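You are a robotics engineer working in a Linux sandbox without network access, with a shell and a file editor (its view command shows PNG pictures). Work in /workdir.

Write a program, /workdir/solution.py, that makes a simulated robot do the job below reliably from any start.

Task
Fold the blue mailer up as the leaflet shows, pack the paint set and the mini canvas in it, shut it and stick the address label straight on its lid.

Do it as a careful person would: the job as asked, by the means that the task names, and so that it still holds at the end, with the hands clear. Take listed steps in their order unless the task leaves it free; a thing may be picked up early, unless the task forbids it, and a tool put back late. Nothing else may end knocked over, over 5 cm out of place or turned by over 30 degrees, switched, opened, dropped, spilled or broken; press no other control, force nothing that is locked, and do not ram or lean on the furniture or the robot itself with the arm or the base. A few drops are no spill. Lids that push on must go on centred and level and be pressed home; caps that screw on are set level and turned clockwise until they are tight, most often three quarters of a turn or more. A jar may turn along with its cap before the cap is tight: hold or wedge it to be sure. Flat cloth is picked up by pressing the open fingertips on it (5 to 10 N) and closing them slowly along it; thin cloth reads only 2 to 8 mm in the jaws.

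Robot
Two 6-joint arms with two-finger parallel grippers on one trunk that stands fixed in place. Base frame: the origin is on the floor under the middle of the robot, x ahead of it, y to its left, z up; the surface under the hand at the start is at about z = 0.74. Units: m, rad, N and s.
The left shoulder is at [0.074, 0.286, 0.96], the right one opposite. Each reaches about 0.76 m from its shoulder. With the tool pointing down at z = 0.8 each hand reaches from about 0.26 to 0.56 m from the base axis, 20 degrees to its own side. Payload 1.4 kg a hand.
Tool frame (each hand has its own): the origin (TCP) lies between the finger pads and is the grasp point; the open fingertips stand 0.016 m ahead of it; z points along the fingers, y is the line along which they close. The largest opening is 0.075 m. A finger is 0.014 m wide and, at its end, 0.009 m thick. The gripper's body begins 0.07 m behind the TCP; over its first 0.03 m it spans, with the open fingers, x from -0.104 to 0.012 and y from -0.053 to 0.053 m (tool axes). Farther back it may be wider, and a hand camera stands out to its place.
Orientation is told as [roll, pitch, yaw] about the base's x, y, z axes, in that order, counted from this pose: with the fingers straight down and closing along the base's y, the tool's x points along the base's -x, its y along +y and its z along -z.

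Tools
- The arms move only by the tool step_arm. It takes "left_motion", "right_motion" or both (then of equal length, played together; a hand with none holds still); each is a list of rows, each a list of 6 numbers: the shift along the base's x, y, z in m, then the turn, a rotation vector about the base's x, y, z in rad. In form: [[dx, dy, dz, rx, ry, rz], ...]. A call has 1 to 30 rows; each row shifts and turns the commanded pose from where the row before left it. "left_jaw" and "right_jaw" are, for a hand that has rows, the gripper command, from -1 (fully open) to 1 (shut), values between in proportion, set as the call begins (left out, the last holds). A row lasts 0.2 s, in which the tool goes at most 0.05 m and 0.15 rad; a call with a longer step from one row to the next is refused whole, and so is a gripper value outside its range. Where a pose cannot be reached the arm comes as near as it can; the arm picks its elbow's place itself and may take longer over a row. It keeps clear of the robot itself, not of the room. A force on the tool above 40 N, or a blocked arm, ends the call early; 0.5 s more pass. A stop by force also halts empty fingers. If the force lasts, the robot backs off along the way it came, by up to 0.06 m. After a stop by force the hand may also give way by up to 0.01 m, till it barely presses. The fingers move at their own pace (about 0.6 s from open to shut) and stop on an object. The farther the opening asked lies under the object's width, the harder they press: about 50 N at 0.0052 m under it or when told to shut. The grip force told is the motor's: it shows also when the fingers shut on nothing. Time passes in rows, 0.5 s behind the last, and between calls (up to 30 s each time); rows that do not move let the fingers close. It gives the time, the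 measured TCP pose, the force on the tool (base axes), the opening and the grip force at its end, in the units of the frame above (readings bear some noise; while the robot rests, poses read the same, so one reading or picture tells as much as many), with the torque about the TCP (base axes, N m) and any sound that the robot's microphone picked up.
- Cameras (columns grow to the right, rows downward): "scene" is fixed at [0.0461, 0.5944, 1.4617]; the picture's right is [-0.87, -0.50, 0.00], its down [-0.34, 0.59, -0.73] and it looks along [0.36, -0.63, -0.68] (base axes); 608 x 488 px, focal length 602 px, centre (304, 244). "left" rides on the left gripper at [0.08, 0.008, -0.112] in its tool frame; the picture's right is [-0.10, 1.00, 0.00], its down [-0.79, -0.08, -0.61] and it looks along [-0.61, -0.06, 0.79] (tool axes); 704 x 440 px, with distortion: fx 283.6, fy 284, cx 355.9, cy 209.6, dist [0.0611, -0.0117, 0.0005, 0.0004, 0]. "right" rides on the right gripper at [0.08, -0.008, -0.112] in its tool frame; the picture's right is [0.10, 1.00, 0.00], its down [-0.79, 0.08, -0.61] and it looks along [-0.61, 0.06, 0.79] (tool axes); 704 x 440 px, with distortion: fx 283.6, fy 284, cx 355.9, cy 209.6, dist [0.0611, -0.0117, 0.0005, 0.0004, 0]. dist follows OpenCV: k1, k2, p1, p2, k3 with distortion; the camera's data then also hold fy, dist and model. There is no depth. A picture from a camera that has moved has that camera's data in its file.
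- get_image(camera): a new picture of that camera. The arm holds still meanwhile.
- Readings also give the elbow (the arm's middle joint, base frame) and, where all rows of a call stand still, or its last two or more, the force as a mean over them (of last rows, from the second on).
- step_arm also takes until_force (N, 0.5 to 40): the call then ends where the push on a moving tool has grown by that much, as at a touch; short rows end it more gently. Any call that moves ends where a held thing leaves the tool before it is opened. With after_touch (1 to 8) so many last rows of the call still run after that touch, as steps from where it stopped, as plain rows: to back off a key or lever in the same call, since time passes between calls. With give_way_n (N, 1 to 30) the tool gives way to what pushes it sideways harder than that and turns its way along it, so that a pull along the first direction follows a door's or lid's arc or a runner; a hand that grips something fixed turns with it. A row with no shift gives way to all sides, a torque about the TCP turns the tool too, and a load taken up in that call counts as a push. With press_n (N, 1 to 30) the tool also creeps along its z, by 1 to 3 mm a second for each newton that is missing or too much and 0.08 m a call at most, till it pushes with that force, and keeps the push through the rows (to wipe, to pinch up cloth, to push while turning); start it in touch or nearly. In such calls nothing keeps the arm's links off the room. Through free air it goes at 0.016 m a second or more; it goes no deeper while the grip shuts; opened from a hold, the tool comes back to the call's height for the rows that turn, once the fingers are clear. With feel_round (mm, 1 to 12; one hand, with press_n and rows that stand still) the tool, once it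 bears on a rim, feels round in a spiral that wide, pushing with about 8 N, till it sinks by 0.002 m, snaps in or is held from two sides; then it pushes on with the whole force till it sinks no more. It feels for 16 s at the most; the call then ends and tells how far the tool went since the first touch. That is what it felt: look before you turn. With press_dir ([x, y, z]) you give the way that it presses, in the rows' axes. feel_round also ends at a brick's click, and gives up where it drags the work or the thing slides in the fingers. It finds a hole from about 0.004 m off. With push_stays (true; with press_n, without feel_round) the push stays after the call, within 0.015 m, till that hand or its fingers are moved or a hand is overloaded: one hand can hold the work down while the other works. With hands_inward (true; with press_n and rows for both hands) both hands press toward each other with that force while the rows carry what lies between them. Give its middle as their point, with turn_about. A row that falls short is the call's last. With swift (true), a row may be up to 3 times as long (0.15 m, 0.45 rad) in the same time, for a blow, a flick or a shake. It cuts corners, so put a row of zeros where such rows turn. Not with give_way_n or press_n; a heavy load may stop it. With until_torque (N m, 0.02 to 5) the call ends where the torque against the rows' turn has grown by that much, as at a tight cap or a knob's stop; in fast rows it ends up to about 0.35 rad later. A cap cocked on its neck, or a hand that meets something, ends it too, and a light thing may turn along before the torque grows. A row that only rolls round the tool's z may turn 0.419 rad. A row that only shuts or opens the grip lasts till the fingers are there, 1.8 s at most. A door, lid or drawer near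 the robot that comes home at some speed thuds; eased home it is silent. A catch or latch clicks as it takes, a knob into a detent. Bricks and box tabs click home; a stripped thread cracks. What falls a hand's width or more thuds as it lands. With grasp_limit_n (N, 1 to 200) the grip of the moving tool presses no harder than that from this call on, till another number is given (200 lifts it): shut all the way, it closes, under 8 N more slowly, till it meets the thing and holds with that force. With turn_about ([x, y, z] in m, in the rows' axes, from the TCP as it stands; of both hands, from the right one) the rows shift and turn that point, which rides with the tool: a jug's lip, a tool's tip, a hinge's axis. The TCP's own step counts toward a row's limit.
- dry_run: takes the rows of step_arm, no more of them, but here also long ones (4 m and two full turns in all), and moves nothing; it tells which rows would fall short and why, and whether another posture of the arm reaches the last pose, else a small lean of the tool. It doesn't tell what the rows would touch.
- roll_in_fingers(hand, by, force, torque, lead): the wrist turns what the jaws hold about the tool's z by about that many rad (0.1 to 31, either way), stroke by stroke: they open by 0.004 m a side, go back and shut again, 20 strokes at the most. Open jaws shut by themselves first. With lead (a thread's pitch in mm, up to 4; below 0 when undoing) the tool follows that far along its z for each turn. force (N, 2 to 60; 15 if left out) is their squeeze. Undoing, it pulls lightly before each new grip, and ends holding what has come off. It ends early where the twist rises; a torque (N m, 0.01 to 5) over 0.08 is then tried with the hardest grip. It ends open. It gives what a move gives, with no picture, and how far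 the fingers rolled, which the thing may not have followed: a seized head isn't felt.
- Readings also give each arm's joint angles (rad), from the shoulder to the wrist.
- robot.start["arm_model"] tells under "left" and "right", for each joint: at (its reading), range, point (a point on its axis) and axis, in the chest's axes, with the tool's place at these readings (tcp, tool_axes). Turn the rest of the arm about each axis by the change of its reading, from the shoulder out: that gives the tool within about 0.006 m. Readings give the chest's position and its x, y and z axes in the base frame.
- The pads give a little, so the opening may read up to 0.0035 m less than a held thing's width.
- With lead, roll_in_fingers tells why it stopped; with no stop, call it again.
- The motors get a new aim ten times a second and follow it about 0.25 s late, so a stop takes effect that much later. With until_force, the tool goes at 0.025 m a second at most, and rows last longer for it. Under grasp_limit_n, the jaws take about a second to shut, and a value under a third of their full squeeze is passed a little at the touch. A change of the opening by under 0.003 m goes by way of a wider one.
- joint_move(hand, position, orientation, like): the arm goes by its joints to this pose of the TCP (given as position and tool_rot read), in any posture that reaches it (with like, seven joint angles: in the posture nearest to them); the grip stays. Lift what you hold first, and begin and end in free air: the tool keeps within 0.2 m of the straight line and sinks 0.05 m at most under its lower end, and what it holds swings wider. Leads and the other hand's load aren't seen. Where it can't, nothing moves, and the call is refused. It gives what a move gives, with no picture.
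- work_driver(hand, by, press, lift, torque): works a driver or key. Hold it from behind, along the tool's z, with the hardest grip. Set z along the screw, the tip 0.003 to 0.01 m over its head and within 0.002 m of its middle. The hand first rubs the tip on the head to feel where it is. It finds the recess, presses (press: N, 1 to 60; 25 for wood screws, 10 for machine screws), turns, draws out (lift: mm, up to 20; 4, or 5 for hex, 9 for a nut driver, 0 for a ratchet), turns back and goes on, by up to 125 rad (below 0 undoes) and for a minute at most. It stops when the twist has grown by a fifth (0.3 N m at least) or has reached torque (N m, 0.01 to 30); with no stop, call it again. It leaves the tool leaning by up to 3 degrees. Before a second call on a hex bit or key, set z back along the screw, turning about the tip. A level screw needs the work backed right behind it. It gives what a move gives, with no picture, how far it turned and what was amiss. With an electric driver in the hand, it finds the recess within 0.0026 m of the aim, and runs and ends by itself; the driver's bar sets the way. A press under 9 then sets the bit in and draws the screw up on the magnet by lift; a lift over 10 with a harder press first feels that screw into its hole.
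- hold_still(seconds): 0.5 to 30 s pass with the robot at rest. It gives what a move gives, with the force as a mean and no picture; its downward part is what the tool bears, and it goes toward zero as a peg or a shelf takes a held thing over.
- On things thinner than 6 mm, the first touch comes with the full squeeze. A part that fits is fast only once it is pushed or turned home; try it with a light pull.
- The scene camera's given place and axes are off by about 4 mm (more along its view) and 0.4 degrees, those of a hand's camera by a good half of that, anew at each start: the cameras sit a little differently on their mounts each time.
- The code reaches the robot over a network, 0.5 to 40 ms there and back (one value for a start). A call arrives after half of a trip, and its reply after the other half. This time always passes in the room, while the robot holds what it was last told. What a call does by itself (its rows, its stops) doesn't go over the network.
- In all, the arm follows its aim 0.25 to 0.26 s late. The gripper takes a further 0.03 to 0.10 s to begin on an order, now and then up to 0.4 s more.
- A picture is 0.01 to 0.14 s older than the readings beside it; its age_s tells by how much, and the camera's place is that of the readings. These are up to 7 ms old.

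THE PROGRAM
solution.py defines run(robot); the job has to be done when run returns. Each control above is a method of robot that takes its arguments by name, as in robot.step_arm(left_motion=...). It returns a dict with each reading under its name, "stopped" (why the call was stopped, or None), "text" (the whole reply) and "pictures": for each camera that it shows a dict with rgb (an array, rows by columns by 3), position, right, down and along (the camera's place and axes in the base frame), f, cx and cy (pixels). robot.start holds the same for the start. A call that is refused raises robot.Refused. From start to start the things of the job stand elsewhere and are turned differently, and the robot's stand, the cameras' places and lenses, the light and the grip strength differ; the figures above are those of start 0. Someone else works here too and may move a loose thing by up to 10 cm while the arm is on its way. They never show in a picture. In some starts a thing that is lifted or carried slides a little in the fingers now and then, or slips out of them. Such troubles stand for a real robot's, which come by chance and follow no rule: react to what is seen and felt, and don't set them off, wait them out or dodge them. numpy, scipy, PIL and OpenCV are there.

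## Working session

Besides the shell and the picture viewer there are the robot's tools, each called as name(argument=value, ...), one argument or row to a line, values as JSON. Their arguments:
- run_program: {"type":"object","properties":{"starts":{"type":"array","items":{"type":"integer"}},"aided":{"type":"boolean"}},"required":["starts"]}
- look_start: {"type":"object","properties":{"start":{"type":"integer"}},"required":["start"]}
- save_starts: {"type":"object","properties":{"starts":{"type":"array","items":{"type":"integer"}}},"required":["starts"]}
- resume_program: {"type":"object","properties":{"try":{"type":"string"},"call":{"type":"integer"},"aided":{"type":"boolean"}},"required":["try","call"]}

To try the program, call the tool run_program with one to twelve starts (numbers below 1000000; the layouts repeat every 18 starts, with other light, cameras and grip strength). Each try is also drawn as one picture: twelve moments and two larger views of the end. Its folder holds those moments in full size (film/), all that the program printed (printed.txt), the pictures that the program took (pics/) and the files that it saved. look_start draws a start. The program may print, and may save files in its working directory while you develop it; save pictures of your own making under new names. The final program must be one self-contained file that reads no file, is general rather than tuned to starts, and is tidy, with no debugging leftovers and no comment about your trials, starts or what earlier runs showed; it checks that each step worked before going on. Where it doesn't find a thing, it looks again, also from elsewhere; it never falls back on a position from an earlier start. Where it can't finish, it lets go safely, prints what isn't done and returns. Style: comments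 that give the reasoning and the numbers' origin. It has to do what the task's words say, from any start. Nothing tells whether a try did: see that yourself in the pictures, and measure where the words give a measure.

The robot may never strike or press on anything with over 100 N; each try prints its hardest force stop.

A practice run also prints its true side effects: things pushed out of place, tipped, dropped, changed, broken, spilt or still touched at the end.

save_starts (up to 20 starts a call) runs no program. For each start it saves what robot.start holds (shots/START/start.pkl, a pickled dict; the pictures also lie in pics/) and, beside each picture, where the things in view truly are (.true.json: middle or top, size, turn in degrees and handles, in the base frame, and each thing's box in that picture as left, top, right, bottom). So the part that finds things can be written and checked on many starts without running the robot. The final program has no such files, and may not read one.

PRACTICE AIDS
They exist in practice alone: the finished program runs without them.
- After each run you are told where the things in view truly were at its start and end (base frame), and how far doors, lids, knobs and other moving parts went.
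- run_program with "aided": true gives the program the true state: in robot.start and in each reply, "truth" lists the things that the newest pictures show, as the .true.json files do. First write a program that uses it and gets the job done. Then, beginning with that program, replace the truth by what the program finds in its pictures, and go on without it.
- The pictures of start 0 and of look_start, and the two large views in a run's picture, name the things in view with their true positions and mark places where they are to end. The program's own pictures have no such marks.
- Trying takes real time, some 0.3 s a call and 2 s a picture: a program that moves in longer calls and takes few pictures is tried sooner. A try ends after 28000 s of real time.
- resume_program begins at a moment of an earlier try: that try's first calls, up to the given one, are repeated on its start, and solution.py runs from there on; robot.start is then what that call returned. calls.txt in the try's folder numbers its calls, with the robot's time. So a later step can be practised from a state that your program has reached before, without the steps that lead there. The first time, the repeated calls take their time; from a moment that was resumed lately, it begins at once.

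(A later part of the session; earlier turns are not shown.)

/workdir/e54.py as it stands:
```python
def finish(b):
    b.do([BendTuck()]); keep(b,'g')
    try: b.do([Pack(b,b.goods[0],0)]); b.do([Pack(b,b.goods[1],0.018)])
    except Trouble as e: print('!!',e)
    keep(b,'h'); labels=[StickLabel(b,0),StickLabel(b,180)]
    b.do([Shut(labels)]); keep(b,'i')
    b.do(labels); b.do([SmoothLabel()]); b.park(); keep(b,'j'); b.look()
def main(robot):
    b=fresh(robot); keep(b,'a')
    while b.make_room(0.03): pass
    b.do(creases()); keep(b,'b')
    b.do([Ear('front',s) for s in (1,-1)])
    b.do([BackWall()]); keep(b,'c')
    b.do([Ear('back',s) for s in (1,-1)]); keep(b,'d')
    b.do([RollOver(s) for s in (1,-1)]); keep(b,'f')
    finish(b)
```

```bash
cd /workdir && wc -l src/*.py x.py e54.py && cat src/plan.py
```

```text
   232 src/arm.py
   296 src/bench.py
   146 src/blank.py
    48 src/dev.py
   551 src/fold.py
    92 src/hand.py
   184 src/kin.py
   136 src/mailer.py
   279 src/pack.py
   302 src/plan.py
    80 src/see.py
   106 src/survey.py
    92 src/things.py
    89 x.py
    16 e54.py
  2649 total


class Room:
    """The table and how far each point above it is from the things that stand there."""
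    CELL = 0.007
    CORNER = np.array([0.0, -0.77, TABLE])
    SHAPE, LEVELS = (130, 220), 80

    def __init__(self, heights, table):
        self.heights, self.table = heights, table
        layers = [self.cells() + level * self.CELL * EZ for level in range(self.LEVELS)]

        def field(distance):
            return np.dstack([np.float32(distance(points)) for points in layers])

        plate = field(trunk_distance)
        # What else each kind of thing must keep off: a hand that works alone has the other arm parked beside it.
        # The shelf's size includes the margin that the robot keeps with its hands, which the card doesn't need.
        self.robot = {"card": plate + 0.012, "hand": plate} | {
            hand: np.minimum(plate, field(lambda p: box_distance(p, pose([0.19, -side * 0.41, 1.17]), [0.18, 0.085, 0.21])))
            for hand, side in zip(HANDS, (1, -1))}
        self.set_things([])

    @classmethod
    def unseen(cls):
        """The room before it is mapped: the table's loose things are up to 0.08 m high, leaflets stand at its back."""
        x = cls.cells()[..., 0]
        return cls(np.clip(3 * (x - 0.48), 0.08, 0.35), x > 0)

    @classmethod
    def mapped(cls, views, blank, boxes):
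        """From pictures of the table with the flat blank and some known loose things on it."""
        cells = cls.cells()
        wood, free = [camera.shows("wood") for camera in views], [1 - camera.hidden for camera in views]

        def shows_table(z):
            """Whether about half of the pictures show the table behind each cell at this height."""
            seen, in_view = (sum(table_map(camera, np.float32(image), cls.CELL, cls.CORNER[:2], cls.SHAPE, TABLE + z)
                                 for camera, image in zip(views, images)) for images in (wood, free))
            return seen > np.maximum(0.9, 0.42 * in_view)

        bare = ndimage.binary_opening(shows_table(0), np.ones((3, 3)))
        # The table is square to the robot; its front and its left end are where most of the wood stops.
        rows, columns = np.flatnonzero(bare.sum(1) > 25), np.flatnonzero(bare.sum(0) > 15)
        table = np.zeros(cls.SHAPE, bool)
        table[rows[0] + 1:, :columns[-1]] = True
        flat = apply(inv(blank), cells)
        known = bare | ~table | np.array([[cv2.pointPolygonTest(OUTLINE.astype(np.float32), p[:2], True) > -0.012
                                           for p in row] for row in flat])
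        for T, half in boxes:
            known |= (np.abs(apply(inv(T), cells))[..., :2] < half[:2] + 0.012 + half[2]).all(-1)
        known = ~ndimage.binary_opening(~known, np.ones((3, 3)), border_value=1)
        # Where no table shows past a thing, it is a leaflet, which leans back by 1 in 3.
        behind = cells[..., 0] - np.maximum.accumulate(np.where(known, cells[..., 0], 0), 0)
        heights = np.where(known, 0, np.minimum(0.01 + 3 * behind, 0.4))
        for z in np.arange(0.22, 0.01, -0.02):
            heights[~known & shows_table(z)] = z
        # Shadows make low patches: small ones, and some beside the loose things.
        patches, count = ndimage.label(heights > 0)
        shadow = (ndimage.maximum(heights, patches, range(count + 1)) < 0.045) & (np.bincount(patches.ravel()) < 60)
        heights[shadow[patches]] = 0
        for T, half in boxes:
            heights[(heights < 0.045) & (np.abs(apply(inv(T), cells))[..., :2] < half[:2] + 0.045).all(-1)] = 0
        return cls(heights, table)

    @classmethod
    def cells(cls):
        return np.dstack([*(np.indices(cls.SHAPE) * cls.CELL + cls.CORNER[:2, None, None]), np.full(cls.SHAPE, TABLE)])

    def set_things(self, boxes):
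        """Adds loose things, each a pose and its half sizes, to what stands fixed."""
        heights = self.heights.copy()
        for T, half in boxes:
            under = (np.abs(apply(inv(T), self.cells()))[..., :2] < half[:2]).all(-1)
            heights[under] = np.maximum(heights[under], T[2, 3] + half[2] - TABLE)
        free = (np.arange(self.LEVELS) + 0.5) * self.CELL > heights[..., None]
        field = np.float32((ndimage.distance_transform_edt(free) - 0.5) * self.CELL)
        self.fields = {kind: np.minimum(field, near).ravel() for kind, near in self.robot.items()}

    def index(self, points, axis):
        cell = ((points[..., axis] - self.CORNER[axis]) / self.CELL + 0.5).astype(np.int32)
        return np.clip(cell, 0, (*self.SHAPE, self.LEVELS)[axis] - 1)

    def gap(self, balls, kind="hand"):
        flat = (self.index(balls, 0) * self.SHAPE[1] + self.index(balls, 1)) * self.LEVELS + self.index(balls, 2)
        return (self.fields[kind][flat] - balls[..., 3]).min(-1)

    def bears(self, points):
        return self.table[self.index(points, 0), self.index(points, 1)].all(-1)


# A clearance of GOOD covers what the arms' calibration and their sag leave open; under TIGHT nothing is tried.
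GOOD, TIGHT = 0.014, 0.005


class Way:
    """One hand's part in a step: key poses in the mailer's frame, the first of them in free air."""

    def __init__(self, poses, shape, how, cost=0.0, presses=False, only=None, shared=(slice(None),)):
        self.poses, self.shape, self.how, self.cost = np.array(poses), shape, how, cost
        self.presses = presses   # on the card, so that the table must be under its last pose
        self.only = only         # the arm that it is for, if not for both
        self.shared = shared     # for each duty of the other hand, the poses at which it is there too

    def clearance(self, arm, stations, room, alone):
        T = stations[:, None] @ self.poses
        gap = np.where((room.bears(T[:, -1:, :3, 3]) | (not self.presses)) & (self.only in (None, arm)), 1.0, -1.0)
        for k in range(len(self.poses)):
            ok = gap > TIGHT
            gap[ok] = np.minimum(gap[ok], arm.reach(T[ok, k]))
        for k in range(len(self.poses)):
            ok = gap > TIGHT
            balls = arm.kin.shape(T[ok, k], self.shape[OUTERMOST])
            gap[ok] = np.minimum(gap[ok], room.gap(balls, arm.hand if alone else "hand"))
        return gap


class Step:
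    """Something to be done to the mailer. It offers ways for the working hand and for one that holds."""
    name = ""
    support = [(0, 0)]   # places on the blank (mm) that need the table under them
    failures = ()        # the arm, the way and the station of each try that didn't work

    def ways(self, m):
        raise NotImplementedError

    def duties(self, m):
        """For each thing that the other hand has to do in turn, the holds that would serve."""
        return []

    def states(self, m):
        return [m]

    def sequel(self, m):
        """Steps of which one has to be possible afterwards at the same station, and the mailer as they find it."""
        return [], m


class Choice:
    """The best way of doing a step, for each of many places of the mailer (stations)."""

    def __init__(self, step, bench, m=None):
        self.step, self.m, self.room, self.arms = step, m or bench.mailer.own(), bench.room, bench.arms
        self.ways, self.duties, self.hand_gaps = step.ways(self.m), step.duties(self.m), {}
        steps, after = step.sequel(self.m)
        self.sequel = [Choice(later, bench, after) for later in steps]
        self.here = bench.mailer.T
        self.weigh(self.here[None])

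    def weigh(self, stations):
        step, m, room, self.stations = self.step, self.m, self.room, stations
        self.space = np.where(room.bears(placed(stations, np.pad(step.support, ((0, 0), (0, 2))) / 1000)), 1.0, -1.0)
        # The card may come nearer to things than a hand may, and where it lies already it has room.
        lying = np.where(np.abs(stations - self.here).max((1, 2)) < 1e-6, 1, rims_gap(m.rims(), stations, room))
        swept = [state.rims()[np.abs(state.rims() - m.rims()).max(1) > 0.001] for state in step.states(m)]
        for gap in [lying] + [rims_gap(rims, stations, room) for rims in swept if len(rims)]:
            self.space = np.minimum(self.space, gap + 0.008)
        self.work = self.values(self.ways, self.space > TIGHT, not self.duties)
        for arm, how, T in step.failures:
            # What has failed at about this station is left as a last resort, and that arm is trusted less there.
            near = np.linalg.norm((stations - T)[:, :2] @ [[0.1, 0], [0, 0], [0, 0], [0, 1]], axis=(1, 2)) < 0.04
            share = np.where(near, np.array([[0.15 if way.how == how else 0.7] for way in self.ways] or 1), 1)
            values = self.work[self.arms.index(arm)]
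            values[:] = np.minimum(values, TIGHT + share * (values - TIGHT))
        by_arm, self.holding = self.work.max(1), []
        for holds in self.duties:
            self.holding.append(self.values(holds, by_arm.max(0) > TIGHT, False))
            by_arm = np.minimum(by_arm, self.holding[-1].max(1)[::-1])
        self.value = by_arm.max(0)
        for later in self.sequel:
            later.weigh(stations)
        if self.sequel:
            self.value = np.minimum(self.value, np.max([later.value for later in self.sequel], 0))

    def values(self, ways, wanted, alone):
        """Clearance less cost, by arm, way and station."""
        out = np.full((2, max(1, len(ways)), len(wanted)), -1, np.float32)
        for (a, arm), (w, way) in itertools.product(enumerate(self.arms), enumerate(ways)):
            gap = np.minimum(way.clearance(arm, self.stations[wanted], self.room, alone), self.space[wanted])
            out[a, w, wanted] = np.minimum(gap, 2 * GOOD) - way.cost
        return out

    def best(self, k):
        """At one station: the value, the working arm and its way, the other arm and its hold for each duty."""
        best = (-1.0,)
        for flat in np.argsort(-self.work[..., k], None)[:24]:
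            a, w = np.unravel_index(flat, self.work.shape[:2])
            value, holds = self.work[a, w, k], []
            for duty in range(len(self.duties)):
                if value > max(best[0], TIGHT):
                    value, hold = self.beside(a, w, duty, k, max(best[0], TIGHT), value)
                    holds.append(hold)
            if value > max(best[0], TIGHT):
                best = (value, self.arms[a], self.ways[w], self.arms[1 - a], *holds)
        if self.sequel and best[0] > TIGHT:
            best = (min(best[0], max(later.best(k)[0] for later in self.sequel)), *best[1:])
        return best

    def beside(self, a, w, duty, k, least, enough):
        """The best hold for a duty beside a way of the working arm, and its value."""
        way, holds, S = self.ways[w], self.duties[duty], self.stations[k]
        poses = way.poses[way.shared[duty]]
        if (w, duty) not in self.hand_gaps:
            self.hand_gaps[w, duty] = hands_apart(placed(poses, way.shape), placed(np.array([h.poses[-1] for h in holds]), SHUT_HAND))
        hopes = np.minimum(self.holding[duty][1 - a, :, k], self.hand_gaps[w, duty])
        order = np.argsort(-hopes)[:30]
        order = order[hopes[order] > least]
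        if not len(order):
            return -1.0, None
        # The forearms, unlike the hands, lie differently at each station.
        swept = self.arms[a].kin.shape(S @ poses, way.shape)
        balls = self.arms[1 - a].kin.shape(S @ np.array([holds[h].poses[-1] for h in order]), SHUT_HAND)
        hand = len(SHUT_HAND)
        values = np.min([hopes[order], hands_apart(swept[:, hand:], balls), hands_apart(swept[:, OUTERMOST], balls[:, hand:])], 0)
        return min(values.max(), enough), holds[order[values.argmax()]]


def hands_apart(swept, others):
    """The room between one arm's balls in some poses and the other's in each of some, less what the robot keeps."""
    swept = swept.reshape(-1, 4)
    small, large = swept[swept[:, 3] < 0.01], swept[swept[:, 3] >= 0.01]
    gaps = cdist(others.reshape(-1, 4)[:, :3], large[:, :3]) - large[:, 3] - 0.003
    gaps = gaps.min(1).reshape(others.shape[:2])
    if len(small):
        distance, nearest = cKDTree(small[:, :3]).query(others[..., :3], distance_upper_bound=0.1)
        gaps = np.minimum(gaps, distance - np.r_[small[:, 3], 0][nearest] - 0.007)
    return (gaps - others[..., 3]).min(1)


def rims_gap(rims, stations, room):
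    """How far points of the mailer are from the things on the table, and from the robot, at each station."""
    return np.concatenate([room.gap(placed(part, rims), "card") for part in np.array_split(stations, len(stations) // 2000 + 1)])


def handles(m):
    """Holds by which the mailer can be slid about: on standing flaps and walls, or with both fingertips on the card."""
    spots = [("front", u, -84) for u in (-35, 35)] + [("tuck", 0, 232)]
    spots += [(("inner", s), s * 188, 0) for s in (1, -1)] + [(("wing", s), s * 104, 160) for s in (1, -1)]
    spots = [(name, u, v) for name, u, v in spots if 55 < m.slope(name) < 110 and m.at(name, u, v)[2] < 0.075]
    spots += [(("outer", s), s * 125, -10) for s in (1, -1) if m.locked(s)]
    ways = []
    for (name, u, v), flip, tilt in itertools.product(spots, (1, -1), (0, -20, 20) if len(spots) < 4 else (0,)):
        # The jaws come down nearer to upright than the flap stands, and turn it that far.
        turn = np.clip(88 - m.slope(name), -8, 18)
        G, own = m.folded({name: m.angles[name] + turn}).grasping(name, u, v, flip, tilt), [name]
        if name[0] == "outer":
            G, own = shifted(G, 0.0034 * m.way(name, 0, 0, 1)), [key for key in PANELS if key[1] == name[1]]
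        poses, width = [shifted(G, -0.055 * G[:3, 2]), G], 0.028 + 0.001 * abs(turn)
        if m.gap(placed(np.array(poses), hand_shape(width)), own).min() > 0.005:
            # A pull on the front wall could bend it open again while nothing holds it.
            ways.append(Way(poses, hand_shape(width), (name, width), abs(tilt) * 1e-4 + 0.002 * (name == "front")))
    return ways


class Routes:
    """The stations that the mailer can be slid to, with what it takes to get there."""
    STEP = (0.015, 0.015, math.radians(7.5))
    REGRASP = 25   # as costly as so many steps

    def __init__(self, bench):
        m, room = bench.mailer.own(), bench.room
        here = np.r_[bench.mailer.T[:2, 3], yaw_of(bench.mailer.T)]
        spans = [np.arange(min(0, round((low - at) / step)), max(0, round((high - at) / step)) + 1)
                 for at, step, low, high in zip(here, self.STEP, (0.2, -0.34), (0.54, 0.22))] + [np.arange(48)]
        index = np.stack(np.meshgrid(*spans, indexing="ij"), -1)
        places = here + index.reshape(-1, 3) * self.STEP
        stations = np.array([on_table(0, 0, yaw) for yaw in places[:48, 2]])[index[..., 2].ravel()]
        stations[:, :2, 3] = places[:, :2]
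        first = np.flatnonzero(~index.reshape(-1, 3).any(1))[0]
        gap = rims_gap(m.rims(), stations, room)
        middle = placed(stations, np.array([[0, 0.02, 0, 0], [0, 0.06, 0, 0]]))
        free = (gap >= min(0.004, gap[first])) & room.bears(middle)
        free[first] = True
        number = np.where(free, np.cumsum(free) - 1, -1).reshape(index.shape[:3])
        self.stations, self.gap, self.first, n = stations[free], gap[free], number.ravel()[first], free.sum()
        self.grasps = [(arm, way) for arm in bench.rig.arms.values() for way in handles(m)]
        # One layer of the graph for the mailer let go, and one for each grasp.
        padded = np.pad(number, ((1, 1), (1, 1), (0, 0)), constant_values=-1)
        steps = [(np.roll(padded, d, (0, 1, 2))[1:-1, 1:-1][number >= 0], np.linalg.norm(d))
                 for d in itertools.product((-1, 0, 1), repeat=3) if d > (0, 0, 0)]
        near = np.clip(1 - self.gap / 0.015, 0, 2) * 6
        edges = [(np.zeros(0, np.int32),) * 3]
        for layer, (arm, way) in enumerate(self.grasps, 1):
            reach = way.clearance(arm, self.stations, room, True)
            ok = reach > 0.01
            a = np.flatnonzero(ok)
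            edges.append((np.int32(a), np.int32(a + layer * n), self.REGRASP * (0.5 + 100 * way.cost) + 0 * a))
            for b, length in steps:
                a = np.flatnonzero(ok & (b >= 0) & ok[b])
                edges.append((np.int32(a + layer * n), np.int32(b[a] + layer * n), length * (1 + near[a] + near[b[a]])))
        a, b, cost = map(np.concatenate, zip(*edges))
        graph = sparse.csr_matrix((cost, (a, b)), shape=(n * (len(self.grasps) + 1),) * 2)
        cost, self.before = dijkstra(graph, False, self.first, True)
        self.cost = cost[:n]

    def first_stroke(self, goal):
        """The grasp and the stations of the first part of the way to a station, and whether that is all of it."""
        nodes, n = [goal], len(self.stations)
        while nodes[-1] != self.first:
            nodes.append(self.before[nodes[-1]])
        stroke = list(itertools.takewhile(lambda node: node >= n, nodes[-2::-1]))
        return self.grasps[stroke[0] // n - 1], self.stations[np.array(stroke) % n], len(stroke) == len(nodes) - 2
```

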